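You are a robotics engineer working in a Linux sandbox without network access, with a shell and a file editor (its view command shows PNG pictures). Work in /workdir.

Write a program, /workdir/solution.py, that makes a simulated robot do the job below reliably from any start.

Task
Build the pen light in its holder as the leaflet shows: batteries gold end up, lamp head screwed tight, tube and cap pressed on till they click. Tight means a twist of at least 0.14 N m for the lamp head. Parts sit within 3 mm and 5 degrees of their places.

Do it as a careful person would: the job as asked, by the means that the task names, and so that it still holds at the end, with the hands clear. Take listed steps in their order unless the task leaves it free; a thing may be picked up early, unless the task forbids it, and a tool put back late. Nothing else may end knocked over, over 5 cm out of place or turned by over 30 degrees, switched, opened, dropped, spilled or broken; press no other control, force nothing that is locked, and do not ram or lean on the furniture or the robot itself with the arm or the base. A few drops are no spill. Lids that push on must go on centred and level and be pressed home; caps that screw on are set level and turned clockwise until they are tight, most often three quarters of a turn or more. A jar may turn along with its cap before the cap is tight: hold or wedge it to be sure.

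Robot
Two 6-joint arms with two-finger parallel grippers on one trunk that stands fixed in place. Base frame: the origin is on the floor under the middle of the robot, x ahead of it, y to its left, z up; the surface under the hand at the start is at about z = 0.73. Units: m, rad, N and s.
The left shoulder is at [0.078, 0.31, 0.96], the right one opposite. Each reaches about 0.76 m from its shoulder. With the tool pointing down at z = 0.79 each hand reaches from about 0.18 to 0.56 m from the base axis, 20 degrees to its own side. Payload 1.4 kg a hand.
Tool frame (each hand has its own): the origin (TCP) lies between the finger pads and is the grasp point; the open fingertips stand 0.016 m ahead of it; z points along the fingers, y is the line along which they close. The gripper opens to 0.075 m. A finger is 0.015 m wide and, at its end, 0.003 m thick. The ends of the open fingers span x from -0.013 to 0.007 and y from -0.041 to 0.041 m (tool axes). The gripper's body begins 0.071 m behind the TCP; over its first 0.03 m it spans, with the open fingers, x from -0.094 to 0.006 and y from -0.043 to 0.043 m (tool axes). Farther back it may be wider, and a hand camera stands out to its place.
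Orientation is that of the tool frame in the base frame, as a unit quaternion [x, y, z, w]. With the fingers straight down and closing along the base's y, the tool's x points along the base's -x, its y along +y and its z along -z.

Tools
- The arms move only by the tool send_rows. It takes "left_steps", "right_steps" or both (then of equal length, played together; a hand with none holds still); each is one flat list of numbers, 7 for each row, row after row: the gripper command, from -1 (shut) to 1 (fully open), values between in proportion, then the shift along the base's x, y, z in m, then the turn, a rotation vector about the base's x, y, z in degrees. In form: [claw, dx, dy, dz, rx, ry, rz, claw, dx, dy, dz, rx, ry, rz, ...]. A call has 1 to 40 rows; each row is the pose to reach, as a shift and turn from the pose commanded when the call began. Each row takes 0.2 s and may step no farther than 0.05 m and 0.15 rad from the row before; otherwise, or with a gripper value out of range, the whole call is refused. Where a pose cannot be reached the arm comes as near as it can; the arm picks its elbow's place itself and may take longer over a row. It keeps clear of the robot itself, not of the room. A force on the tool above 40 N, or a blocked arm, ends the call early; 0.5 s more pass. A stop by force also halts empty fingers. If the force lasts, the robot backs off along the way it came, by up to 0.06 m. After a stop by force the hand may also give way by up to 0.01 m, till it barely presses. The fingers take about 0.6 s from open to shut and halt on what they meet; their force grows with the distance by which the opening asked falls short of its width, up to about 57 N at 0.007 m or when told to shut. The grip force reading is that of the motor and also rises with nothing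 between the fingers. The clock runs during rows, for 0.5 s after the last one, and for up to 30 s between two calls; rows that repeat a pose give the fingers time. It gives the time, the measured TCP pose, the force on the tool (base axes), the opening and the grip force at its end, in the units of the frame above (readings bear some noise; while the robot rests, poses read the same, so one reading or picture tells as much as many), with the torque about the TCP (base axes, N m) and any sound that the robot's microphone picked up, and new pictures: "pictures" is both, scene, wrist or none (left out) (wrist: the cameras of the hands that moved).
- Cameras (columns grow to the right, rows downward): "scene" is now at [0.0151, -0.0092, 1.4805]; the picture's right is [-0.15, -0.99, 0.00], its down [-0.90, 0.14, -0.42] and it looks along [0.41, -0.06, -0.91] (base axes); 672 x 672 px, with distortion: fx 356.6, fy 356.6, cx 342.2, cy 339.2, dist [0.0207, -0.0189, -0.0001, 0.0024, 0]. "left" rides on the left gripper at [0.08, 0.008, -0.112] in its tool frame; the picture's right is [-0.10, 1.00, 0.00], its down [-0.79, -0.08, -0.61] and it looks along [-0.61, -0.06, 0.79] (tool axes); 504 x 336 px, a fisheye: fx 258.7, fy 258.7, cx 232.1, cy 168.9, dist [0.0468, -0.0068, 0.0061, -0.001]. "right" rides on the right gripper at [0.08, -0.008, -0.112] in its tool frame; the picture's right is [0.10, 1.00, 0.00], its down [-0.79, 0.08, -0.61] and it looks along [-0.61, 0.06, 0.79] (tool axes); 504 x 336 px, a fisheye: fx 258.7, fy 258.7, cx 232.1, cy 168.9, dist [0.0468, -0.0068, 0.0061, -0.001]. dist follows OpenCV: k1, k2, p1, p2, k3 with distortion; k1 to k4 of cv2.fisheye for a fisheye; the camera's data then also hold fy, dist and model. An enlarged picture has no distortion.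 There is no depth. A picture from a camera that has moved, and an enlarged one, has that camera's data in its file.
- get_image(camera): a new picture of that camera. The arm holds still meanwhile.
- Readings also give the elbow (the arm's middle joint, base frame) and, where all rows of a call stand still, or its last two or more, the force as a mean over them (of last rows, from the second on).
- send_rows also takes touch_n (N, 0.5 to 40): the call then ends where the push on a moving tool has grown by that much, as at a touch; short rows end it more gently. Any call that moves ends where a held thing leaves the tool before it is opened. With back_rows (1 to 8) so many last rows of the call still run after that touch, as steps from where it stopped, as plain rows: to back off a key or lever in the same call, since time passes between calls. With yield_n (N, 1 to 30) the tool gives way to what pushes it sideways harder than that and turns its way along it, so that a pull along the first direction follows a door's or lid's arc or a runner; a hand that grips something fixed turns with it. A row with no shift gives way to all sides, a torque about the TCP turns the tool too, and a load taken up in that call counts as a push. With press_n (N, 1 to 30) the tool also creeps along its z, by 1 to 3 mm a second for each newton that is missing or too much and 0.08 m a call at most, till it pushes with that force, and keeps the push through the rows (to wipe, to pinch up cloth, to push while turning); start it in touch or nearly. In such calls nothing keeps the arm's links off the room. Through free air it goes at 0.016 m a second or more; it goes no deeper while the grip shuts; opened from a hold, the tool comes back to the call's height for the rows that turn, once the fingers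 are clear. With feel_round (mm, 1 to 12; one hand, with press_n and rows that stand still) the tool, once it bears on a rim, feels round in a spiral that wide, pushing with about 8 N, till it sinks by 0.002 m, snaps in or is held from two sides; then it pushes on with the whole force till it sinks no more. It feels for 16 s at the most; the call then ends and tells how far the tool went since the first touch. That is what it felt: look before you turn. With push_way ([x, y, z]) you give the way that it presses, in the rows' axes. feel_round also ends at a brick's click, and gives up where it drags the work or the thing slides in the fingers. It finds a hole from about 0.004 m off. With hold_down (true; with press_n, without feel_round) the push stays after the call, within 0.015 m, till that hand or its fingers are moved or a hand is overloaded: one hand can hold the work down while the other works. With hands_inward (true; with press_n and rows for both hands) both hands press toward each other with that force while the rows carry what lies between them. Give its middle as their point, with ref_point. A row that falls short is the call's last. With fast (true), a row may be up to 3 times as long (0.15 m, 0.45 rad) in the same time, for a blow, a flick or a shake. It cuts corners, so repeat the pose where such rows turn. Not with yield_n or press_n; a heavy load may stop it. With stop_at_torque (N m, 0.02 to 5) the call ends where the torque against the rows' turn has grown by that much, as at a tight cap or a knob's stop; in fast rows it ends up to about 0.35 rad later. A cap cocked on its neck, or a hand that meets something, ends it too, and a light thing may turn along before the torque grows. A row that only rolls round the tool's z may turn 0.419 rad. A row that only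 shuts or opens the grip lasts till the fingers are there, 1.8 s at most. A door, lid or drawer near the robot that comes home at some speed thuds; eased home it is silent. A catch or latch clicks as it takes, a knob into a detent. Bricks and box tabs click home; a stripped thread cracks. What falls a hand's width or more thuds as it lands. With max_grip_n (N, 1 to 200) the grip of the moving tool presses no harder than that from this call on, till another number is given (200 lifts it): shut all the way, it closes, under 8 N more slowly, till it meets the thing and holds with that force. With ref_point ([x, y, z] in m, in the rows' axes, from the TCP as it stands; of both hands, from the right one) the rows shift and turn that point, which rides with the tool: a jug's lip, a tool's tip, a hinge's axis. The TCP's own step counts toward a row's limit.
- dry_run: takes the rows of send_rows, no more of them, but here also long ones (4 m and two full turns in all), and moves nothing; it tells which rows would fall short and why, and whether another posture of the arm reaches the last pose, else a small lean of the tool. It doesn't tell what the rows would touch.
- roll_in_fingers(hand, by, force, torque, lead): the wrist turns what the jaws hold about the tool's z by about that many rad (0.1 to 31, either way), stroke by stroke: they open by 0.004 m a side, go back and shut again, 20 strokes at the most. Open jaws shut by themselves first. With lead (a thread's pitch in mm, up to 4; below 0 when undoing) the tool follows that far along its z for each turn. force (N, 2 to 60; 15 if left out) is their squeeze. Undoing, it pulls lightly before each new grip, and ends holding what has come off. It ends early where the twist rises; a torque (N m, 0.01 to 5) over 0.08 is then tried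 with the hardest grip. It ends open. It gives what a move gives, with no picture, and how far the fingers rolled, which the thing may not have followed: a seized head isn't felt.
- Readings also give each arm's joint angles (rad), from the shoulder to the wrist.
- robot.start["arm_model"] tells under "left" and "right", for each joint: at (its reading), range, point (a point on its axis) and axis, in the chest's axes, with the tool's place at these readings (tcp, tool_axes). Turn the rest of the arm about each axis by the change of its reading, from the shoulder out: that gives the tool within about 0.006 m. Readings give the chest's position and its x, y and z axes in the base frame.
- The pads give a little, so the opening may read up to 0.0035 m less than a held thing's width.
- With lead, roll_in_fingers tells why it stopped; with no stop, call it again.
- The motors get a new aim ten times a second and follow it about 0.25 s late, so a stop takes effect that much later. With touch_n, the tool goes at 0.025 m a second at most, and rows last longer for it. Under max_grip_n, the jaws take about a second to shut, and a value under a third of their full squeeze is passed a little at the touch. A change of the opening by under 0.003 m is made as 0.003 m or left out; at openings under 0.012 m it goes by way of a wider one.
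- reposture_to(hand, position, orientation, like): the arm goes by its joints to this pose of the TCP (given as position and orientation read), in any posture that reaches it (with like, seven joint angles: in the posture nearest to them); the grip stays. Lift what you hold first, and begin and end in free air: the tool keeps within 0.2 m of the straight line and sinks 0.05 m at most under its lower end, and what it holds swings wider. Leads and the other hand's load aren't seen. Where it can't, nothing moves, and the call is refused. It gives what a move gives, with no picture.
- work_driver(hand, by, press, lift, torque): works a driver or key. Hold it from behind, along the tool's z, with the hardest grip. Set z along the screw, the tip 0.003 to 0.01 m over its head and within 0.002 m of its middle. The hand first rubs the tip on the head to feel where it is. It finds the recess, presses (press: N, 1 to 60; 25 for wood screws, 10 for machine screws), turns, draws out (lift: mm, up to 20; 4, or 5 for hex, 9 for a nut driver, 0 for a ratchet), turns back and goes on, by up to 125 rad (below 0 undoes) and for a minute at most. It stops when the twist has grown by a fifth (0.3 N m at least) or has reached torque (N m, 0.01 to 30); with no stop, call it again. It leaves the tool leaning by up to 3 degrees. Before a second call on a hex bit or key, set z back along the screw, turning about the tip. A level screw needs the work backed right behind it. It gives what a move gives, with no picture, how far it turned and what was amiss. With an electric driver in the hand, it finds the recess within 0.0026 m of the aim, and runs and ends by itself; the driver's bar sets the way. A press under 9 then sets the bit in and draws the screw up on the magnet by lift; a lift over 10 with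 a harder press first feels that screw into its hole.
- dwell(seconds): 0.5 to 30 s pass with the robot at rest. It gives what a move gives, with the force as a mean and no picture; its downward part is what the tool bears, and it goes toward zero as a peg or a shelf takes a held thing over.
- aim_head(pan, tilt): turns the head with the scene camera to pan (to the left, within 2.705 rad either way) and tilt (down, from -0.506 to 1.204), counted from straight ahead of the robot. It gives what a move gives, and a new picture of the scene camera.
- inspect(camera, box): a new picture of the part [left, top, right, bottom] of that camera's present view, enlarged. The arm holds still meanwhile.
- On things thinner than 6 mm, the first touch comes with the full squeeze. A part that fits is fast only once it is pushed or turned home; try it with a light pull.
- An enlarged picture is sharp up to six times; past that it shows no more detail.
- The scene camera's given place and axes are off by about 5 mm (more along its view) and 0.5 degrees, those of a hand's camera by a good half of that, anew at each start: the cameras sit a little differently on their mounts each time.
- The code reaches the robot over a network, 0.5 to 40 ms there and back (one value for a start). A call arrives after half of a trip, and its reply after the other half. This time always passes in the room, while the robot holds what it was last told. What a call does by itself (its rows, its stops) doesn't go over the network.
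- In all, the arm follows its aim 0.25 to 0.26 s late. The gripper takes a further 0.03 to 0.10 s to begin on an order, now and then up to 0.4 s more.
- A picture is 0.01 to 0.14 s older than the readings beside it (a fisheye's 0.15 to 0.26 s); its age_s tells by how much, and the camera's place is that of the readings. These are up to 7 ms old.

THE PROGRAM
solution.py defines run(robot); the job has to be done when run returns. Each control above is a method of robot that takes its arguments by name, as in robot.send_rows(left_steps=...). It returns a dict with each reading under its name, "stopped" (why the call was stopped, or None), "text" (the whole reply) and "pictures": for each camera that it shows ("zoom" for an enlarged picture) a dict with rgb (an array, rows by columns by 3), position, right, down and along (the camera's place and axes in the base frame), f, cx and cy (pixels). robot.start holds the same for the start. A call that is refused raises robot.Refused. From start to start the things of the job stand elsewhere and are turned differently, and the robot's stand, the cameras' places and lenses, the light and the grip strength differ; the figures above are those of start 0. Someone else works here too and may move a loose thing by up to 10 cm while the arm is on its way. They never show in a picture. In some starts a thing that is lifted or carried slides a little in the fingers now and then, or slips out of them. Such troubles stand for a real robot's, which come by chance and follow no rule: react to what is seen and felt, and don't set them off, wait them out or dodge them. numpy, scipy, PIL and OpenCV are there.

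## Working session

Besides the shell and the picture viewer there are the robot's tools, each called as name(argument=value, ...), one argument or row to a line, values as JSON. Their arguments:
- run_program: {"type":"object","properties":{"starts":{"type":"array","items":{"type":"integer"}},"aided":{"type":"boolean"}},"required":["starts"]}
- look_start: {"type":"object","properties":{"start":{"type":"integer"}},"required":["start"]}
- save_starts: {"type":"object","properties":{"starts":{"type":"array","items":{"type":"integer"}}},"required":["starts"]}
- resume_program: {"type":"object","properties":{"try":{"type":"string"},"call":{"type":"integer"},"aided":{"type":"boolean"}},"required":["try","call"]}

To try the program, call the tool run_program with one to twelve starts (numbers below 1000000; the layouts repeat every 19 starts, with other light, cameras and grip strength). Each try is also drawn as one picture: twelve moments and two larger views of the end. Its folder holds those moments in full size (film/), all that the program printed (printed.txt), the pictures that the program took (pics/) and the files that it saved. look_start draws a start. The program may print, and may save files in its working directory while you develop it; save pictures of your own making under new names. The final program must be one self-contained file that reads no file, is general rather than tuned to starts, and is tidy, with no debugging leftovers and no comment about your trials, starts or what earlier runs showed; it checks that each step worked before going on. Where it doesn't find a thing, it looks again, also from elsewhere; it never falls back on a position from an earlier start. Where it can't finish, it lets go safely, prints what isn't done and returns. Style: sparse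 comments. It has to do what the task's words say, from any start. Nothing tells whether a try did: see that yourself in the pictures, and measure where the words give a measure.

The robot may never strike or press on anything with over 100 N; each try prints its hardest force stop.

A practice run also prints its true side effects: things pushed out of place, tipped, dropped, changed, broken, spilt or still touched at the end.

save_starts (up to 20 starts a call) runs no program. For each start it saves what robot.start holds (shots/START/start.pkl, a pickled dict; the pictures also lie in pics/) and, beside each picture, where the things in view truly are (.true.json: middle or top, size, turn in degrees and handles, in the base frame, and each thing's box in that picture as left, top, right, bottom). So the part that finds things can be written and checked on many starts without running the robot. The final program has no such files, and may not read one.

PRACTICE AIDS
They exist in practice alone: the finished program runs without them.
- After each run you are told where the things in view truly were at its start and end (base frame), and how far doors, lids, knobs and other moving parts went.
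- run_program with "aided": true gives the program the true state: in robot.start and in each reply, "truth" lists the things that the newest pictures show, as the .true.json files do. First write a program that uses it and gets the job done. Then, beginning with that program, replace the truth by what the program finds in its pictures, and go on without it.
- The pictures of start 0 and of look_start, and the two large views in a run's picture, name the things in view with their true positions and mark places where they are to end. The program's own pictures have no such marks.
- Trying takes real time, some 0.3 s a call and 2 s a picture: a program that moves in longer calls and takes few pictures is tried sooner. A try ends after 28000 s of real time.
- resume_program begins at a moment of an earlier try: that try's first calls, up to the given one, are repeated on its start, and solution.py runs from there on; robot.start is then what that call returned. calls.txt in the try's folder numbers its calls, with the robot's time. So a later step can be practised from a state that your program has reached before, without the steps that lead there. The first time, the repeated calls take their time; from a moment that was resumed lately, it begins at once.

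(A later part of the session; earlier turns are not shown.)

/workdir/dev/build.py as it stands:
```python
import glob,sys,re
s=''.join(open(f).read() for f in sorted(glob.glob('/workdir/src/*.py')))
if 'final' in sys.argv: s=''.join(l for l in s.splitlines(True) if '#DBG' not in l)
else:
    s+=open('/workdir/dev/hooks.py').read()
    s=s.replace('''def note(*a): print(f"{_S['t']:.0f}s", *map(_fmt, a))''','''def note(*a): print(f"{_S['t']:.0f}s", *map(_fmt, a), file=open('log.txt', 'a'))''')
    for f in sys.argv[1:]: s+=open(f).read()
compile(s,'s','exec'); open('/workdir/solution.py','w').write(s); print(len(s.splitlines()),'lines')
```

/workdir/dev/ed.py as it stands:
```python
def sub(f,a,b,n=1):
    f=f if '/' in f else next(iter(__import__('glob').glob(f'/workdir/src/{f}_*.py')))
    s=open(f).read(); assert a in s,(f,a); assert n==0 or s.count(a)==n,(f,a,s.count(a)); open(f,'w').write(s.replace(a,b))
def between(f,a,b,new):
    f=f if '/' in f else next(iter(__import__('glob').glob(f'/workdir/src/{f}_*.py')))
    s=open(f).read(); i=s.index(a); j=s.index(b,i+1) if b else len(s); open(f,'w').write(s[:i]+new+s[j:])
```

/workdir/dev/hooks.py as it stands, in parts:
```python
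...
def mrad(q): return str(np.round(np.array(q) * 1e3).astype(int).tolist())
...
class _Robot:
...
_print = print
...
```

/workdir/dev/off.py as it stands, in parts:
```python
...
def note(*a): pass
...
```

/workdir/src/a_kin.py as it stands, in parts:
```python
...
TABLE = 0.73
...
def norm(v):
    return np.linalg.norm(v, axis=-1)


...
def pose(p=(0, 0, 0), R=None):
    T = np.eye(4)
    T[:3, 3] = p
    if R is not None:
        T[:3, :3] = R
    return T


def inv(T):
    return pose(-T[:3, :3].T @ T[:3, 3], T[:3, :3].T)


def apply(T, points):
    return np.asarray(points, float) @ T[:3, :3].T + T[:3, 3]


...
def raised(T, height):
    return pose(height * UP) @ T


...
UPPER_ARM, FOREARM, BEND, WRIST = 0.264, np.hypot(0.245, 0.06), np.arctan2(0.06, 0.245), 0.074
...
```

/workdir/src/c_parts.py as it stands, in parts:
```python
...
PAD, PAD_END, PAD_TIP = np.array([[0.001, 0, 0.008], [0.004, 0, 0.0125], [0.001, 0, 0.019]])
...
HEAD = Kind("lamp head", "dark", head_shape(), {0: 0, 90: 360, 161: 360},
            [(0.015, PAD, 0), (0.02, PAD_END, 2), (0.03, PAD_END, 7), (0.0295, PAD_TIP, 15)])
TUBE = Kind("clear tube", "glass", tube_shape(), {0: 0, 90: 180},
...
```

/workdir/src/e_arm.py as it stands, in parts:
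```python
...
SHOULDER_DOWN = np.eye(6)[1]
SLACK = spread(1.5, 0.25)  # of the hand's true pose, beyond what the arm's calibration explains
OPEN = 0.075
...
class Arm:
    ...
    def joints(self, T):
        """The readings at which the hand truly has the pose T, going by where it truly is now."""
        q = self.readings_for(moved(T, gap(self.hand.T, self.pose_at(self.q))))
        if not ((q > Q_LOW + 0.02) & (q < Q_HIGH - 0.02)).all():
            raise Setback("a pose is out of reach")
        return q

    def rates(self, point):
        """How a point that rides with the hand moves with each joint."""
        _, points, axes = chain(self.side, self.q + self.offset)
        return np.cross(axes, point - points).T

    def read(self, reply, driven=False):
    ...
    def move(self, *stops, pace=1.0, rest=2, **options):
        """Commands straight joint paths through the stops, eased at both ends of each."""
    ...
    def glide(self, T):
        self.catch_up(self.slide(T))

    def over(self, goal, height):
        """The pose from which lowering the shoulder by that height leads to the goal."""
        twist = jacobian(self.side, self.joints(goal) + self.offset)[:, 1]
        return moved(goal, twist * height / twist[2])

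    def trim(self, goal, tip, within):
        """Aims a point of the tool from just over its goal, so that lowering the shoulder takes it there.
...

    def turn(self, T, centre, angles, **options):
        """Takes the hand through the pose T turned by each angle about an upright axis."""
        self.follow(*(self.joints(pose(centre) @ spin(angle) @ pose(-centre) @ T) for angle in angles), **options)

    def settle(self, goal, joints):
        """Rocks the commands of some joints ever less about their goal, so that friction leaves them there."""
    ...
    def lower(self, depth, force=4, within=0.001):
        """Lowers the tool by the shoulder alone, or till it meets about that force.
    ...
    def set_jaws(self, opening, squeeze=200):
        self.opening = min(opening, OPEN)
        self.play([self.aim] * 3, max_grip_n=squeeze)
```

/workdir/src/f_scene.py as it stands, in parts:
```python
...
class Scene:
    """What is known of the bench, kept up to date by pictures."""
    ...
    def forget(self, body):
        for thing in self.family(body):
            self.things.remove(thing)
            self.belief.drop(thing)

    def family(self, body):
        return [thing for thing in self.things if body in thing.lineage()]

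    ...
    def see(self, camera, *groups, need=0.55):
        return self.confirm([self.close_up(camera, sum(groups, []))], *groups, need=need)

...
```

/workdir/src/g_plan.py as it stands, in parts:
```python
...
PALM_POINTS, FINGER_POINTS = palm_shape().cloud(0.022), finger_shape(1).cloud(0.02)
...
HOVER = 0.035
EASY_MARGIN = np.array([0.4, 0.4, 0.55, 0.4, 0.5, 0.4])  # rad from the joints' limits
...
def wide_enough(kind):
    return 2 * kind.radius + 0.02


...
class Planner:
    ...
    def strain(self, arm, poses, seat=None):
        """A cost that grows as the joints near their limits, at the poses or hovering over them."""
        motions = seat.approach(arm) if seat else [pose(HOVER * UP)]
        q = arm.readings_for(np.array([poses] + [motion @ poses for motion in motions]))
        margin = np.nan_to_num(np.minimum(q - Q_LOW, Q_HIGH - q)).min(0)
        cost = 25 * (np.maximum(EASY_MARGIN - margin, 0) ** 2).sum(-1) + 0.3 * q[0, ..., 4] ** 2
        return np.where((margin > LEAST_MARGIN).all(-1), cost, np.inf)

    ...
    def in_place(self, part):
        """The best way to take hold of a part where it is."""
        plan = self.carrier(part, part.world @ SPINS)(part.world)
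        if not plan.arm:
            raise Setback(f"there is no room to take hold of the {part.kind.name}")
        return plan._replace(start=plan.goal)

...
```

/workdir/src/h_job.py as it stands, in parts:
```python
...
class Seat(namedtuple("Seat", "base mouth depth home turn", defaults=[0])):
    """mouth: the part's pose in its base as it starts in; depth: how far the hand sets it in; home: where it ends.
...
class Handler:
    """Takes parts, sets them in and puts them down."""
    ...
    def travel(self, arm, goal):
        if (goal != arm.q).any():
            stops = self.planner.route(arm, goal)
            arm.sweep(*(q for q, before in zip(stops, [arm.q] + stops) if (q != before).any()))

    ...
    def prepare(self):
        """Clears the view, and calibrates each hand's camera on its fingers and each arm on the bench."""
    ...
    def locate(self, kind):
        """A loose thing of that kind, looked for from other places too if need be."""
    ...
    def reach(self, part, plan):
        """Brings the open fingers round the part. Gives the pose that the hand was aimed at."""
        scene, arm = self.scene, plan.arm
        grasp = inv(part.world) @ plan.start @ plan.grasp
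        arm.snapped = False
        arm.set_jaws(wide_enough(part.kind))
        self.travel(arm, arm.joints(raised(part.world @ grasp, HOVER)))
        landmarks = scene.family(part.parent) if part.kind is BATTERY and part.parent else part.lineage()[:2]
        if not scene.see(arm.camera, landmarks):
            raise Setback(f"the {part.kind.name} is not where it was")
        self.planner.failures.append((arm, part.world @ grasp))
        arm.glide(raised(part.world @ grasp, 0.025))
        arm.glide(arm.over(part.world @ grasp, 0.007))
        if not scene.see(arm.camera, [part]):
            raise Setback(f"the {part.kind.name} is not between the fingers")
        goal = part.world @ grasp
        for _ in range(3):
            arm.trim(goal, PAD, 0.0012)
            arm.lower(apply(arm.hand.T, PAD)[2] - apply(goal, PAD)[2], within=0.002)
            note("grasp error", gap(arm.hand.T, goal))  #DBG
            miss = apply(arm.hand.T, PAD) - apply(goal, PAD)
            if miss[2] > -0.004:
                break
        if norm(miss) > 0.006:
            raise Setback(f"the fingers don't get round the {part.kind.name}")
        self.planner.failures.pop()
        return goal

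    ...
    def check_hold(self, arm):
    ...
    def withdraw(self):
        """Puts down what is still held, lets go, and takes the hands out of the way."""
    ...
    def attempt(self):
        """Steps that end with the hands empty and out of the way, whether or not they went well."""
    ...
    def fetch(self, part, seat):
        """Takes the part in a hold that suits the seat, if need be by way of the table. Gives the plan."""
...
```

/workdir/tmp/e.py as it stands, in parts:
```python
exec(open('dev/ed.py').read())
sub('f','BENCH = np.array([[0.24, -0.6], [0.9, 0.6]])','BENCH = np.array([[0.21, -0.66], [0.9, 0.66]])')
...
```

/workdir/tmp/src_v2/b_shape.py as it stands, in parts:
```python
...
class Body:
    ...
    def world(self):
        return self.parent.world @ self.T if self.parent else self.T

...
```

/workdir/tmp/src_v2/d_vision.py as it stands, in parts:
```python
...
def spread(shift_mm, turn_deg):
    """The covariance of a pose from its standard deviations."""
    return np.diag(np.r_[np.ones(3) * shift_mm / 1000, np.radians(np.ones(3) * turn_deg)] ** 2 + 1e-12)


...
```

View /workdir/runs/062_start33/film.png

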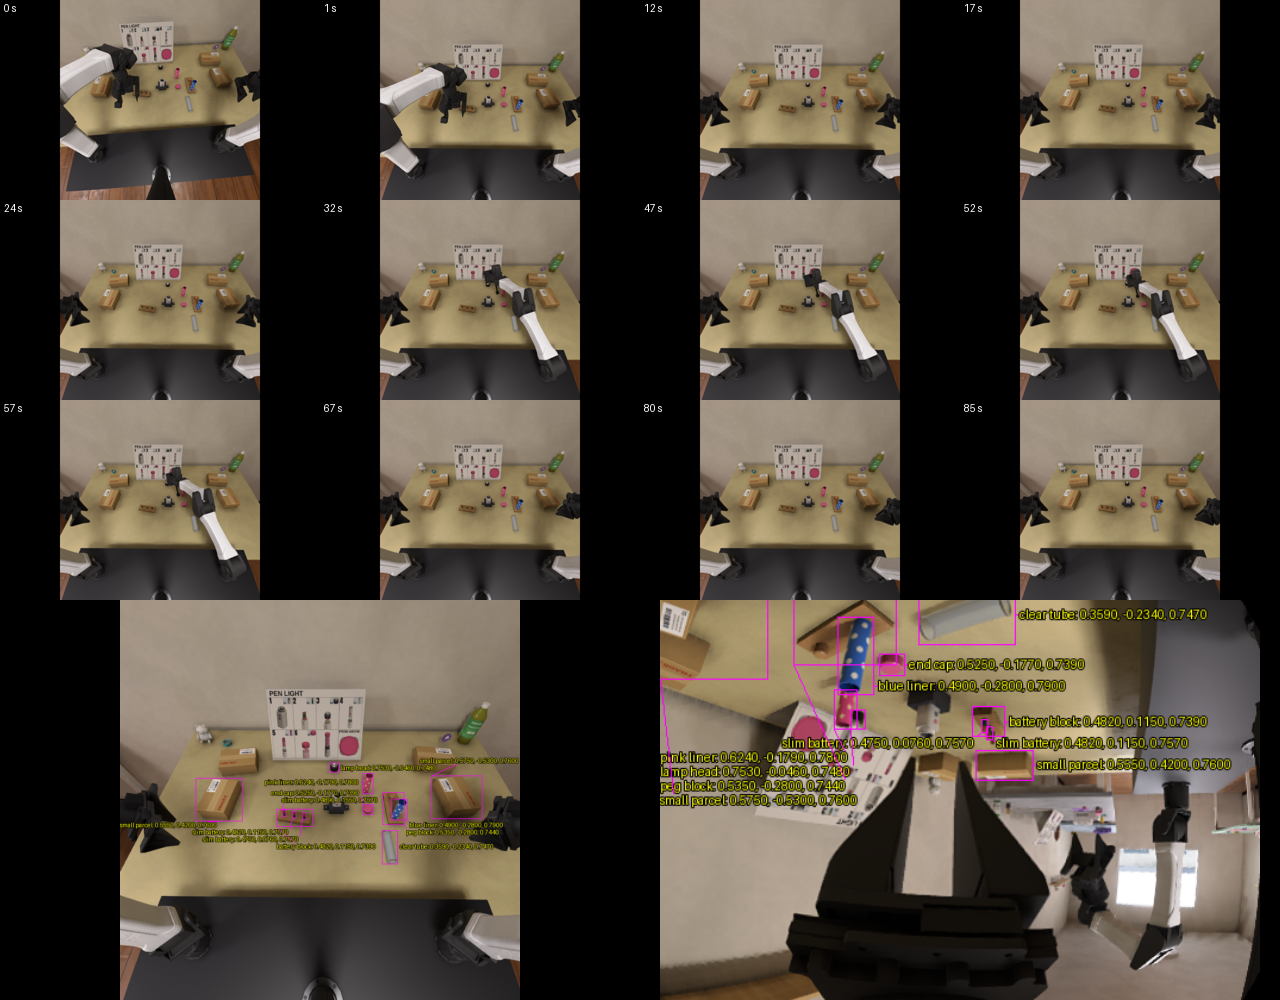

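```bash
cd /workdir && cat > dev/exp20.py <<'EOF'

def _steer(arm, tip, point):
    here = apply(arm.hand.T, tip)
    change = np.linalg.solve(arm.rates(here)[:, 2:5], point - here)
    q=arm.q.copy()
    arm.settle(arm.q + [0, 0, *change, 0], [2, 3, 4])
    note("steer", point-here, mrad(change), mrad(arm.q-q), "cam", float(apply(arm.hand.T,PALM_POINTS)[:,2].min()-TABLE), "elbow", mrad(arm.q[2:3]-BEND))
def run(robot):
    robot=_Robot(robot)
    try:
        H=Handler(Scene(robot)); scene=H.scene; grip=H.scene.family(H.prepare())[1]
        part=H.locate(HEAD); plan=H.planner.in_place(part); arm=plan.arm
        note("tilt", np.degrees(np.arctan2(plan.grasp[0, 2], -plan.grasp[2, 2])), plan.cost)
        grasp = inv(part.world) @ plan.start @ plan.grasp
        arm.set_jaws(wide_enough(part.kind))
        H.travel(arm, arm.joints(raised(part.world @ grasp, HOVER)))
        scene.see(arm.camera,[part])
        arm.glide(raised(part.world @ grasp, 0.025))
        arm.glide(arm.over(part.world @ grasp, 0.007))
        for k in range(5):
            scene.see(arm.camera,[part])
            _steer(arm, PAD, apply(part.world@grasp,PAD))
        note("end", apply(part.world@grasp,PAD)-apply(arm.hand.T,PAD))
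        for k in range(6):
            arm.move(arm.aim+0.015*SHOULDER_DOWN, pace=0.2)
            note("cam", float(apply(arm.hand.T,PALM_POINTS)[:,2].min()-TABLE), "tip", float(apply(arm.hand.T,[.0075,0,.016])[2]-TABLE), mrad(arm.aim-arm.q))
        scene.see(arm.camera,[part])
        note("cam", float(apply(arm.hand.T,PALM_POINTS)[:,2].min()-TABLE))
        H.withdraw()
    except Exception: _print(_tb.format_exc()[-400:])
EOF
python3 dev/build.py dev/exp20.py
```

```text
1939 lines
```

run_program(
  starts=[33,52],
)

```text
start 33: the program ran to its end; ended at 76 s after 44 calls; force stops 0; side effects: none; picture: runs/063_start33/film.png
truly, at the start (base frame, m): slim battery middle [0.489, 0.155, 0.757], turned -100.0 degrees; slim battery middle [0.482, 0.115, 0.757], turned -100.0 degrees; slim battery middle [0.475, 0.076, 0.757], turned -100.0 degrees; pink liner middle [0.624, -0.179, 0.78], turned -58.0 degrees; lamp head middle [0.741, -0.051, 0.748], turned 103.0 degrees; clear tube middle [0.359, -0.234, 0.747], turned 91.0 degrees; end cap middle [0.525, -0.177, 0.739], turned -89.0 degrees; battery block middle [0.482, 0.115, 0.739], turned -100.0 degrees; blue liner middle [0.49, -0.28, 0.79], turned -90.0 degrees; pen light grip middle [0.535, -0.05, 0.777], turned -90.0 degrees; small parcel middle [0.575, -0.53, 0.76], turned 7.0 degrees; peg block middle [0.535, -0.28, 0.744], turned -90.0 degrees; small parcel middle [0.555, 0.42, 0.76], turned -6.0 degrees
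truly, at the end (base frame, m): slim battery middle [0.489, 0.155, 0.757], turned -100.0 degrees; slim battery middle [0.482, 0.115, 0.757], turned -100.0 degrees; slim battery middle [0.475, 0.076, 0.757], turned -100.0 degrees; pink liner middle [0.624, -0.179, 0.78], turned -58.0 degrees; lamp head middle [0.741, -0.051, 0.748], turned 103.0 degrees; clear tube middle [0.359, -0.234, 0.747], turned 91.0 degrees; end cap middle [0.525, -0.177, 0.739], turned -89.0 degrees; blue liner middle [0.49, -0.28, 0.79], turned -90.0 degrees; small parcel middle [0.555, 0.42, 0.76], turned -6.0 degrees; peg block middle [0.535, -0.28, 0.744], turned -90.0 degrees; small parcel middle [0.575, -0.53, 0.76], turned 7.0 degrees; battery block middle [0.482, 0.115, 0.739], turned -100.0 degrees

start 52: the program ran to its end; ended at 78 s after 47 calls; force stops 0; side effects: none; picture: runs/063_start52/film.png
truly, at the start (base frame, m): slim battery middle [0.489, 0.155, 0.757], turned -100.0 degrees; slim battery middle [0.482, 0.115, 0.757], turned -100.0 degrees; slim battery middle [0.475, 0.076, 0.757], turned -100.0 degrees; pink liner middle [0.624, -0.179, 0.78], turned -58.0 degrees; lamp head middle [0.741, -0.051, 0.748], turned 103.0 degrees; clear tube middle [0.359, -0.234, 0.747], turned 91.0 degrees; end cap middle [0.525, -0.177, 0.739], turned -89.0 degrees; small parcel middle [0.555, 0.42, 0.76], turned -6.0 degrees; blue liner middle [0.49, -0.28, 0.79], turned -90.0 degrees; small parcel middle [0.575, -0.53, 0.76], turned 7.0 degrees; peg block middle [0.535, -0.28, 0.744], turned -90.0 degrees
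truly, at the end (base frame, m): slim battery middle [0.489, 0.155, 0.757], turned -100.0 degrees; slim battery middle [0.482, 0.115, 0.757], turned -100.0 degrees; slim battery middle [0.475, 0.076, 0.757], turned -100.0 degrees; pink liner middle [0.624, -0.179, 0.78], turned -58.0 degrees; lamp head middle [0.741, -0.051, 0.748], turned 103.0 degrees; clear tube middle [0.359, -0.234, 0.747], turned 91.0 degrees; end cap middle [0.525, -0.177, 0.739], turned -89.0 degrees; blue liner middle [0.49, -0.28, 0.79], turned -90.0 degrees; small parcel middle [0.555, 0.42, 0.76], turned -6.0 degrees; peg block middle [0.535, -0.28, 0.744], turned -90.0 degrees; small parcel middle [0.575, -0.53, 0.76], turned 7.0 degrees; battery block middle [0.482, 0.115, 0.739], turned -100.0 degrees
```

```bash
cd /workdir && for s in 33 52; do echo == $s; grep -v "try \|found\|stops so far" $(ls -d runs/*_start$s | tail -1)/log.txt | sed -n '11,48p' | cut -c1-120; done
```

```text
== 33
11s tilt 62.00 21.87
26s    v11 r head 0.81/113 [-3.8 1.4 -1.3] * 
33s    v12 r head 0.88/118 [1.1 1.4 2.0]  
37s steer [-4.3 -0.0 -10.7] [29, -12, 8] [0, -4, 44, -21, 4, 0] cam 2.9mm elbow [319]
37s    v13 r head 0.89/122 [-0.6 0.3 0.4]  
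42s steer [0.3 1.2 2.2] [-8, 8, 6] [0, 0, 6, -2, 2, 0] cam 0.9mm elbow [325]
42s    v14 r head 0.85/120 [0.2 0.0 0.4] * 
46s steer [1.5 1.1 4.8] [-16, 10, 3] [0, 0, -10, 6, 3, 0] cam 3.3mm elbow [315]
46s    v15 r head 0.86/122 [0.2 0.2 0.6]  
50s steer [0.7 0.4 2.2] [-7, 5, 1] [0, 0, -16, 14, 0, 0] cam 6.9mm elbow [299]
50s    v16 r head 0.95/122 [-0.2 0.6 0.1]  
55s steer [-0.7 0.5 -2.1] [8, -8, 4] [0, 0, 2, -6, 5, 0] cam 6.5mm elbow [301]
55s end [-0.9 -0.5 -2.4]
56s cam 6.5mm tip 27.7mm [0, 10, -12, 5, 3, 0]
57s cam 5.1mm tip 25.5mm [0, 25, -17, 5, 3, 0]
59s cam 4.0mm tip 24.1mm [0, 38, -17, 5, 3, 0]
60s cam -2.7mm tip 15.6mm [0, 41, -17, 5, 3, 0]
61s cam -2.7mm tip 15.6mm [0, 56, -17, 5, 3, 0]
63s cam -2.8mm tip 15.9mm [0, 67, -10, 5, 3, 0]
63s    v17 r head 0.80/117 [-0.5 -0.2 -2.7] * 
63s cam -0.6mm
== 52
10s tilt 60.00 16.53
28s    v11 r head 0.73/113 [1.8 -3.7 -0.5] * 
36s    v12 r head 0.93/122 [-0.2 2.6 0.5]  
40s steer [1.2 1.6 4.9] [-15, 8, 6] [0, 5, -83, 33, 4, 0] cam 26.5mm elbow [92]
40s    v13 r head 0.82/116 [0.4 0.7 2.0] * 
44s steer [-7.3 -1.9 -20.1] [48, -5, 4] [0, 0, 26, 0, 1, 0] cam 17.1mm elbow [118]
44s    v14 r head 0.86/115 [-0.5 -0.3 -1.5]  
49s steer [-3.1 -0.7 -10.0] [29, -14, 2] [0, 0, 31, -24, 2, 0] cam 9.7mm elbow [149]
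49s    v15 r head 0.96/118 [0.5 0.3 1.1]  
53s steer [-0.6 -0.2 0.2] [-4, 9, 0] [0, 0, -22, 14, 0, 0] cam 14.9mm elbow [127]
53s    v16 r head 0.92/117 [-0.4 -0.1 -1.0]  
57s steer [-2.7 -1.0 -7.9] [21, -6, 0] [0, -7, 40, -21, 2, 0] cam 8.5mm elbow [167]
57s end [0.3 -0.4 0.8]
59s cam 7.0mm tip 22.2mm [0, 17, -2, 5, 1, 0]
60s cam 2.0mm tip 15.8mm [0, 23, -2, 5, 1, 0]
61s cam -3.1mm tip 9.4mm [0, 29, -2, 5, 1, 0]
63s cam -3.6mm tip 8.5mm [0, 34, 17, -7, 1, 0]
64s cam -4.7mm tip 7.0mm [0, 47, 17, -7, 1, 0]
65s cam -4.0mm tip 7.9mm [0, 57, 30, -14, 1, 0]
65s    v17 r head 0.81/119 [-1.1 0.4 -2.9] * 
65s cam -1.6mm
```

```bash
cd /workdir && python3 - <<'EOF'
exec(open('dev/ed.py').read())
sub('c',"(0.03, PAD_END, 7), (0.0295, PAD_TIP, 15)])","(0.031, PAD_END, 7)])")
sub('e','''    def turn(self, T, centre''','''    def dip(self, goal):
        """Lowers the shoulder at least as far as the goal needs, and points the fingers at it by the wrist."""
        for _ in range(6):
            here, axes = apply(self.hand.T, PAD), goal[:3, :3].T
            way, rates = apply(goal, PAD) - here, self.rates(here)
            depth = -rates[2, 1] * np.linalg.solve(rates[:, [1, 3, 4]], way)[0]
            note("  dip", axes @ way, depth, "cam", float(apply(self.hand.T, PALM_POINTS)[:, 2].min() - TABLE))  #DBG
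            if depth > 0.001:
                self.lower(depth)
            elif norm(axes[:2] @ way) > 0.0008:
                self.settle(self.q + [0, 0, 0, *np.linalg.solve(axes[:2] @ rates[:, 3:5], axes[:2] @ way), 0], [3, 4])
            else:
                break

    def turn(self, T, centre''')
sub('h','''        goal = part.world @ grasp
        for _ in range(3):
            arm.trim(goal, PAD, 0.0012)
            arm.lower(apply(arm.hand.T, PAD)[2] - apply(goal, PAD)[2], within=0.002)
''','''        goal, stretched = part.world @ grasp, arm.q[2] < STRETCHED
        for _ in range(3):
            if stretched:
                arm.dip(goal)
            else:
                arm.trim(goal, PAD, 0.0012)
                arm.lower(apply(arm.hand.T, PAD)[2] - apply(goal, PAD)[2], within=0.002)
''')
sub('e','''SLACK = spread(1.5''','''STRETCHED = BEND + 0.45  # with the elbow straighter than this, it and the shoulder move only in jerks
SLACK = spread(1.5''')
EOF
cat > dev/exp19.py <<'EOF'

def run(robot):
    robot=_Robot(robot)
    try:
        H=Handler(Scene(robot)); grip=H.scene.family(H.prepare())[1]; ok=False
        def pd(arm,T):
            H.travel(arm, arm.joints(raised(T @ inv(arm.held.T), HOVER))); H.check_hold(arm); raise SystemError
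        H.put_down=pd
        for _ in range(3):
            with H.attempt():
                H.fetch(H.locate(HEAD),Seat(grip, pose(), 0.006, 0.012)); raise SystemError
            for t in [t for t in H.scene.things if t.kind is HEAD]: H.scene.forget(t)
    except SystemError: _print("held")
    except Exception: _print(_tb.format_exc()[-400:])
EOF
python3 dev/build.py dev/exp19.py
```

```text
1941 lines
```

run_program(
  starts=[33,52,14],
)

```text
start 33: the program ran to its end; ended at 57 s after 34 calls; force stops 0; side effects: pen head is still touched; picture: runs/064_start33/film.png
truly, at the start (base frame, m): slim battery middle [0.489, 0.155, 0.757], turned -100.0 degrees; slim battery middle [0.482, 0.115, 0.757], turned -100.0 degrees; slim battery middle [0.475, 0.076, 0.757], turned -100.0 degrees; pink liner middle [0.624, -0.179, 0.78], turned -58.0 degrees; lamp head middle [0.741, -0.051, 0.748], turned 103.0 degrees; clear tube middle [0.359, -0.234, 0.747], turned 91.0 degrees; end cap middle [0.525, -0.177, 0.739], turned -89.0 degrees; battery block middle [0.482, 0.115, 0.739], turned -100.0 degrees; blue liner middle [0.49, -0.28, 0.79], turned -90.0 degrees; pen light grip middle [0.535, -0.05, 0.777], turned -90.0 degrees; small parcel middle [0.575, -0.53, 0.76], turned 7.0 degrees; peg block middle [0.535, -0.28, 0.744], turned -90.0 degrees; small parcel middle [0.555, 0.42, 0.76], turned -6.0 degrees
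truly, at the end (base frame, m): slim battery middle [0.489, 0.155, 0.757], turned -100.0 degrees; slim battery middle [0.482, 0.115, 0.757], turned -100.0 degrees; slim battery middle [0.475, 0.076, 0.757], turned -100.0 degrees; pink liner middle [0.624, -0.179, 0.78], turned -58.0 degrees; lamp head middle [0.35, -0.395, 0.783], turned 0.0 degrees; clear tube middle [0.359, -0.234, 0.747], turned 91.0 degrees; end cap middle [0.525, -0.177, 0.739], turned -89.0 degrees; blue liner middle [0.49, -0.28, 0.79], turned -90.0 degrees; peg block middle [0.535, -0.28, 0.744], turned -90.0 degrees; small parcel middle [0.575, -0.53, 0.76], turned 7.0 degrees; small parcel middle [0.555, 0.42, 0.76], turned -6.0 degrees; pen light grip middle [0.535, -0.05, 0.777], turned -90.0 degrees; battery block middle [0.482, 0.115, 0.739], turned -100.0 degrees; small parcel middle [0.785, -0.5, 0.76], turned -96.0 degrees
held

start 52: the program ran to its end; ended at 143 s after 71 calls; force stops 0; side effects: pen head is still touched; picture: runs/064_start52/film.png
truly, at the start (base frame, m): slim battery middle [0.489, 0.155, 0.757], turned -100.0 degrees; slim battery middle [0.482, 0.115, 0.757], turned -100.0 degrees; slim battery middle [0.475, 0.076, 0.757], turned -100.0 degrees; pink liner middle [0.624, -0.179, 0.78], turned -58.0 degrees; lamp head middle [0.741, -0.051, 0.748], turned 103.0 degrees; clear tube middle [0.359, -0.234, 0.747], turned 91.0 degrees; end cap middle [0.525, -0.177, 0.739], turned -89.0 degrees; small parcel middle [0.555, 0.42, 0.76], turned -6.0 degrees; blue liner middle [0.49, -0.28, 0.79], turned -90.0 degrees; small parcel middle [0.575, -0.53, 0.76], turned 7.0 degrees; peg block middle [0.535, -0.28, 0.744], turned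 -90.0 degrees
truly, at the end (base frame, m): slim battery middle [0.489, 0.155, 0.757], turned -100.0 degrees; slim battery middle [0.482, 0.115, 0.757], turned -100.0 degrees; slim battery middle [0.475, 0.076, 0.757], turned -100.0 degrees; pink liner middle [0.624, -0.179, 0.78], turned -58.0 degrees; lamp head middle [0.36, -0.078, 0.781], turned -150.0 degrees; clear tube middle [0.359, -0.234, 0.747], turned 91.0 degrees; end cap middle [0.525, -0.177, 0.739], turned -89.0 degrees; pen light grip middle [0.535, -0.05, 0.777], turned -90.0 degrees; battery block middle [0.482, 0.115, 0.739], turned -100.0 degrees; blue liner middle [0.49, -0.28, 0.79], turned -90.0 degrees; peg block middle [0.535, -0.28, 0.744], turned -90.0 degrees; small parcel middle [0.555, 0.42, 0.76], turned -6.0 degrees
Looking again: the fingers don't get round the lamp head.
held

start 14: the program ran to its end; ended at 168 s after 71 calls; force stops 0; side effects: none; picture: runs/064_start14/film.png
truly, at the start (base frame, m): slim battery middle [0.489, 0.155, 0.757], turned -100.0 degrees; slim battery middle [0.482, 0.115, 0.757], turned -100.0 degrees; slim battery middle [0.475, 0.076, 0.757], turned -100.0 degrees; pink liner middle [0.624, -0.179, 0.78], turned -58.0 degrees; lamp head middle [0.741, -0.051, 0.748], turned 103.0 degrees; clear tube middle [0.359, -0.234, 0.747], turned 91.0 degrees; end cap middle [0.525, -0.177, 0.739], turned -89.0 degrees; battery block middle [0.482, 0.115, 0.739], turned -100.0 degrees; blue liner middle [0.49, -0.28, 0.79], turned -90.0 degrees; small parcel middle [0.575, -0.53, 0.76], turned 7.0 degrees; pen light grip middle [0.535, -0.05, 0.777], turned -90.0 degrees; peg block middle [0.535, -0.28, 0.744],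 turned -90.0 degrees
truly, at the end (base frame, m): slim battery middle [0.489, 0.155, 0.757], turned -100.0 degrees; slim battery middle [0.482, 0.115, 0.757], turned -100.0 degrees; slim battery middle [0.475, 0.076, 0.757], turned -100.0 degrees; pink liner middle [0.624, -0.179, 0.78], turned -58.0 degrees; lamp head middle [0.738, -0.052, 0.748], turned 104.0 degrees; clear tube middle [0.359, -0.234, 0.747], turned 91.0 degrees; end cap middle [0.525, -0.177, 0.739], turned -89.0 degrees; blue liner middle [0.49, -0.28, 0.79], turned -90.0 degrees; small parcel middle [0.555, 0.42, 0.76], turned -6.0 degrees; peg block middle [0.535, -0.28, 0.744], turned -90.0 degrees; small parcel middle [0.575, -0.53, 0.76], turned 7.0 degrees; battery block middle [0.482, 0.115, 0.739], turned -100.0 degrees
Looking again: a pose is out of reach.
Looking again: the fingers missed the lamp head.
Looking again: the fingers don't get round the lamp head.
```

```bash
cd /workdir && for s in 33 52 14; do echo == $s; grep -v "try \|found\|stops so far" $(ls -d runs/*_start$s | tail -1)/log.txt | sed -n '11,48p' | cut -c1-120; done
```

```text
== 33
11s PLAN lamp head right 13.7 62 [546, -54, 815] right 10.5 62 [360, -382, 749]
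32s    v11 r head 0.78/113 [-2.3 0.8 0.4] * 
38s    v12 r head 0.94/124 [-0.6 1.0 0.5]  
38s   dip [-0.1 -0.7 0.3] 0.7mm cam 7.0mm
38s grasp error [0.5 -0.6 -0.1 0.0 0.0 0.0]
41s width 28.5mm
46s    v13 r head 0.89/118 [-0.3 -0.3 -0.1]  
46s in hand [0.2 -0.1 -0.0 -0.0 0.7 0.1]
57s    v14 r head 0.89/118 [-0.0 -0.1 -0.1]  
== 52
10s PLAN lamp head right 11.5 60 [535, -49, 815] right 8.3 60 [369, -95, 749]
32s    v11 r head 0.71/113 [0.5 -3.6 -2.2] * 
37s    v12 r head 0.84/118 [0.8 -2.9 0.1] * 
37s   dip [12.8 -2.3 3.1] 11.7mm cam 16.9mm
39s   dip [-4.1 -2.8 -0.5] -3.0mm cam 4.6mm
43s   dip [18.6 -0.1 1.4] 9.2mm cam 17.0mm
47s   dip [-3.7 -0.6 -4.2] -11.4mm cam 0.6mm
51s   dip [-1.7 -0.0 -5.0] -12.7mm cam 0.1mm
55s   dip [28.3 1.5 -0.0] 6.8mm cam 19.9mm
58s grasp error [-10.4 -3.8 -9.7 -1.7 5.1 1.4]
58s PRINT Looking again: the fingers don't get round the lamp head.
71s    v13 s head 0.86/123 [-0.9 -0.1 0.0]  
71s PLAN lamp head right 16.5 62 [535, -49, 815] right 13.3 62 [369, -95, 749]
87s    v14 r head 0.82/113 [-0.3 -0.3 -1.9] * 
95s    v15 r head 0.92/122 [-0.1 3.3 2.1]  
95s   dip [3.0 3.5 0.5] 2.3mm cam 8.5mm
100s   dip [-1.5 3.4 -1.7] -5.2mm cam 3.6mm
104s   dip [-0.7 1.5 -2.7] -7.0mm cam 2.5mm
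109s   dip [3.3 0.3 -2.5] -4.9mm cam 4.8mm
113s   dip [9.7 2.7 -1.3] 0.5mm cam 10.3mm
117s   dip [7.9 0.1 0.1] 3.7mm cam 12.1mm
124s grasp error [-1.9 -0.7 2.5 -0.5 0.1 1.2]
126s width 28.3mm
131s    v16 r head 0.70/118 [-1.1 -0.5 0.9] * 
131s in hand [1.2 -0.1 -4.5 0.3 1.4 -0.5]
143s    v17 r head 0.83/116 [-0.1 0.3 -1.4] * 
== 14
11s PLAN lamp head right 11.4 60 [529, -48, 815] right 8.1 60 [369, -95, 749]
31s    v11 r head 0.83/115 [1.8 -1.5 0.0] * 
33s PRINT Looking again: a pose is out of reach.
43s    v12 s head 0.89/123 [-0.3 -1.3 -0.0]  
43s PLAN lamp head right 16.5 62 [529, -48, 815] right 13.2 62 [360, -382, 749]
59s    v13 r head 0.66/114 [1.3 0.4 1.0] * 
64s    v14 r head 0.86/118 [0.4 1.7 1.2] * 
64s   dip [18.4 2.4 3.1] 15.0mm cam 17.0mm
68s   dip [2.0 2.7 -0.9] -1.1mm cam 4.2mm
72s   dip [1.5 0.6 -0.8] -1.2mm cam 4.2mm
77s   dip [3.9 0.5 -0.5] 0.7mm cam 6.1mm
81s   dip [2.9 -0.3 0.8] 3.1mm cam 8.1mm
86s   dip [-1.0 -0.2 0.6] 0.8mm cam 5.8mm
90s grasp error [-1.1 -0.4 -2.9 -0.5 0.8 -0.1]
94s width 0.00
94s PRINT Looking again: the fingers missed the lamp head.
108s    v15 s head 0.86/123 [-0.1 -0.1 -0.0]  
108s PLAN lamp head right 15.0 60 [529, -48, 815] right 11.8 60 [369, -95, 749]
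122s    v16 r head 0.82/113 [-0.0 0.6 0.1] * 
128s    v17 r head 0.83/118 [-1.2 2.1 -1.4] * 
128s   dip [5.6 2.0 0.1] 2.7mm cam 13.8mm
134s   dip [4.3 2.0 -1.2] -0.9mm cam 11.7mm
138s   dip [-4.4 0.5 -1.4] -5.1mm cam 7.5mm
142s   dip [4.4 -0.6 -1.0] -0.6mm cam 12.5mm
146s   dip [8.8 -0.3 0.9] 5.5mm cam 17.6mm
152s   dip [4.7 -0.4 -1.9] -2.4mm cam 12.3mm
156s grasp error [-5.8 -1.9 -10.1 -0.6 1.6 -0.5]
156s PRINT Looking again: the fingers don't get round the lamp head.
```

```bash
cd /workdir && python3 - <<'EOF'
exec(open('dev/ed.py').read())
between('e','    def dip(self, goal):','    def turn(self, T, centre','''    def dip(self, goal):
        """Inches the shoulder at least as low as the goal needs, and the wrist till the fingers point at it."""
        for _ in range(30):
            here, axes, change = apply(self.hand.T, PAD), goal[:3, :3].T, np.zeros(6)
            way, rates = axes @ (apply(goal, PAD) - here), axes @ self.rates(here)
            change[[1, 3, 4]] = np.linalg.solve(rates[:, [1, 3, 4]], way)
            if change[1] < 0.002:
                change[[1, 3, 4]] = 0, *np.linalg.solve(rates[:2, 3:5], way[:2])
            sense = np.sign(change) * (norm((rates * change).T) > 0.0008)
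            note("  dip", way, mrad(change), mrad(self.aim - self.q), "cam", float(apply(self.hand.T, PALM_POINTS)[:, 2].min() - TABLE))  #DBG
            if not sense.any():
                break
            slack = np.maximum(0.5 * self.friction - sense * (self.aim - self.q - self.sag), 0)
            self.move(self.aim + sense * (slack + np.clip(np.abs(change), 0.003, 0.012)), pace=0.2)

''')
EOF
grep -n "def dip" -A3 src/e_arm.py | head; grep -c "def turn" src/e_arm.py; python3 dev/build.py dev/exp19.py
```

```text
231:    def dip(self, goal):
232-        """Inches the shoulder at least as low as the goal needs, and the wrist till the fingers point at it."""
233-        for _ in range(30):
234-            here, axes, change = apply(self.hand.T, PAD), goal[:3, :3].T, np.zeros(6)
1
1942 lines
```

run_program(
  starts=[52,14],
)

```text
start 52: the program ran to its end; ended at 84 s after 44 calls; force stops 0; side effects: pen head is still touched; picture: runs/065_start52/film.png
truly, at the start (base frame, m): slim battery middle [0.489, 0.155, 0.757], turned -100.0 degrees; slim battery middle [0.482, 0.115, 0.757], turned -100.0 degrees; slim battery middle [0.475, 0.076, 0.757], turned -100.0 degrees; pink liner middle [0.624, -0.179, 0.78], turned -58.0 degrees; lamp head middle [0.741, -0.051, 0.748], turned 103.0 degrees; clear tube middle [0.359, -0.234, 0.747], turned 91.0 degrees; end cap middle [0.525, -0.177, 0.739], turned -89.0 degrees; small parcel middle [0.555, 0.42, 0.76], turned -6.0 degrees; blue liner middle [0.49, -0.28, 0.79], turned -90.0 degrees; small parcel middle [0.575, -0.53, 0.76], turned 7.0 degrees; peg block middle [0.535, -0.28, 0.744], turned -90.0 degrees
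truly, at the end (base frame, m): slim battery middle [0.489, 0.155, 0.757], turned -100.0 degrees; slim battery middle [0.482, 0.115, 0.757], turned -100.0 degrees; slim battery middle [0.475, 0.076, 0.757], turned -100.0 degrees; pink liner middle [0.624, -0.179, 0.78], turned -58.0 degrees; lamp head middle [0.361, -0.084, 0.783], turned -151.0 degrees; clear tube middle [0.359, -0.234, 0.747], turned 91.0 degrees; end cap middle [0.525, -0.177, 0.739], turned -89.0 degrees; pen light grip middle [0.535, -0.05, 0.777], turned -90.0 degrees; battery block middle [0.482, 0.115, 0.739], turned -100.0 degrees; blue liner middle [0.49, -0.28, 0.79], turned -90.0 degrees; peg block middle [0.535, -0.28, 0.744], turned -90.0 degrees; small parcel middle [0.555, 0.42, 0.76], turned -6.0 degrees
Looking again: a pose is out of reach.
held

start 14: the program ran to its end; ended at 94 s after 49 calls; force stops 0; side effects: pen head is still touched; picture: runs/065_start14/film.png
truly, at the start (base frame, m): slim battery middle [0.489, 0.155, 0.757], turned -100.0 degrees; slim battery middle [0.482, 0.115, 0.757], turned -100.0 degrees; slim battery middle [0.475, 0.076, 0.757], turned -100.0 degrees; pink liner middle [0.624, -0.179, 0.78], turned -58.0 degrees; lamp head middle [0.741, -0.051, 0.748], turned 103.0 degrees; clear tube middle [0.359, -0.234, 0.747], turned 91.0 degrees; end cap middle [0.525, -0.177, 0.739], turned -89.0 degrees; battery block middle [0.482, 0.115, 0.739], turned -100.0 degrees; blue liner middle [0.49, -0.28, 0.79], turned -90.0 degrees; small parcel middle [0.575, -0.53, 0.76], turned 7.0 degrees; pen light grip middle [0.535, -0.05, 0.777], turned -90.0 degrees; peg block middle [0.535, -0.28, 0.744], turned -90.0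 degrees
truly, at the end (base frame, m): slim battery middle [0.489, 0.155, 0.757], turned -100.0 degrees; slim battery middle [0.482, 0.115, 0.757], turned -100.0 degrees; slim battery middle [0.475, 0.076, 0.757], turned -100.0 degrees; pink liner middle [0.624, -0.179, 0.78], turned -58.0 degrees; lamp head middle [0.37, -0.401, 0.783], turned 0.0 degrees; clear tube middle [0.359, -0.234, 0.747], turned 91.0 degrees; end cap middle [0.525, -0.177, 0.739], turned -89.0 degrees; blue liner middle [0.49, -0.28, 0.79], turned -90.0 degrees; peg block middle [0.535, -0.28, 0.744], turned -90.0 degrees; small parcel middle [0.575, -0.53, 0.76], turned 7.0 degrees; small parcel middle [0.555, 0.42, 0.76], turned -6.0 degrees; pen light grip middle [0.535, -0.05, 0.777], turned -90.0 degrees; battery block middle [0.482, 0.115, 0.739], turned -100.0 degrees; small parcel middle [0.785, -0.5, 0.76], turned -96.0 degrees
Looking again: a pose is out of reach.
held
```

```bash
cd /workdir && for s in 52 14; do echo == $s; grep -v "try \|found\|stops so far" $(ls -d runs/*_start$s | tail -1)/log.txt | sed -n '11,48p' | cut -c1-120 | sed 's/, / /g'; done
```

```text
== 52
10s PLAN lamp head right 11.6 60 [534 -49 815] right 8.3 60 [369 -95 749]
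30s    v11 r head 0.72/114 [2.1 -3.1 0.7] * 
35s PRINT Looking again: a pose is out of reach.
44s    v12 s head 0.87/123 [-0.9 0.2 0.0]  
44s PLAN lamp head right 16.6 62 [535 -49 815] right 13.3 62 [369 -95 749]
59s    v13 r head 0.78/116 [-0.6 0.0 -2.4] * 
64s    v14 r head 0.95/118 [2.0 -3.1 1.1]  
64s   dip [14.0 -3.6 0.5] [0 9 0 32 -22 0] [0 28 -14 -6 -15 1] cam 13.4mm
65s   dip [10.7 -1.3 -0.4] [0 4 0 31 -8 0] [0 32 -14 21 -14 1] cam 10.6mm
67s   dip [0.5 -0.7 -1.3] [0 0 0 2 -4 0] [0 27 -14 18 -19 1] cam 4.9mm
67s grasp error [-1.0 -1.3 0.3 0.2 0.8 0.6]
69s width 28.3mm
74s    v15 r head 0.82/119 [-0.6 -0.1 -0.3] * 
74s in hand [1.2 0.0 -2.0 -0.2 0.7 0.4]
84s    v16 r head 0.86/119 [0.1 -0.1 0.1]  
== 14
11s PLAN lamp head right 11.4 60 [529 -48 815] right 8.1 60 [369 -95 749]
32s    v11 r head 0.85/114 [1.1 -1.2 -0.5]  
35s PRINT Looking again: a pose is out of reach.
44s    v12 s head 0.88/123 [-2.9 -1.2 -0.0]  
44s PLAN lamp head right 16.4 62 [529 -48 815] right 13.1 62 [360 -382 749]
60s    v13 r head 0.69/116 [1.3 -0.1 1.3] * 
64s    v14 r head 0.91/119 [2.0 -0.9 0.9]  
64s   dip [16.5 -1.9 2.9] [0 19 0 12 -13 0] [-2 30 -24 -2 2 14] cam 16.9mm
66s   dip [13.8 -0.5 1.6] [0 13 0 19 -4 0] [-2 32 -14 19 -10 10] cam 14.2mm
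67s   dip [5.7 -0.6 0.3] [0 4 0 11 -4 0] [-2 35 -14 24 -10 10] cam 8.9mm
68s   dip [-8.2 -0.7 -1.0] [0 0 0 -35 -3 0] [-2 23 -3 6 -10 10] cam 1.3mm
70s   dip [-8.0 -0.7 -1.0] [0 0 0 -34 -3 0] [-2 23 -3 -22 -10 10] cam 1.3mm
71s   dip [-4.5 -0.6 -1.4] [0 0 0 -19 -3 0] [-2 24 -3 -23 -10 10] cam 2.5mm
72s   dip [-2.7 -0.5 -2.0] [0 0 0 -11 -3 0] [-2 23 -3 -25 -10 10] cam 2.4mm
73s   dip [1.5 -0.4 -2.4] [0 0 0 6 -3 0] [-2 24 -3 -22 -10 10] cam 3.6mm
75s   dip [1.5 -0.4 -2.4] [0 0 0 6 -3 0] [-2 24 -3 15 -10 10] cam 3.6mm
76s   dip [-0.2 -0.4 -2.1] [0 0 0 -1 -3 0] [-2 24 -3 15 -10 10] cam 3.3mm
76s grasp error [-1.4 -1.2 1.3 -0.2 0.9 1.4]
79s width 28.1mm
84s    v15 r head 0.75/118 [-1.0 -0.3 -0.2] * 
84s in hand [0.7 0.1 -3.5 0.0 1.3 -0.2]
94s    v16 r head 0.71/118 [0.0 -0.0 0.2] * 
```

```bash
cd /workdir && python3 - <<'EOF'
exec(open('dev/ed.py').read())
sub('g','''        cost = 25 * (np.maximum(EASY_MARGIN - margin, 0) ** 2).sum(-1) + 0.3 * q[0, ..., 4] ** 2
''','''        tight = np.maximum(EASY_MARGIN - margin, 0) ** 2
        cost = (25 * tight + 200 * tight ** 2).sum(-1) + 0.3 * q[0, ..., 4] ** 2
''')
EOF
python3 dev/build.py dev/exp19.py
```

```text
1943 lines
```

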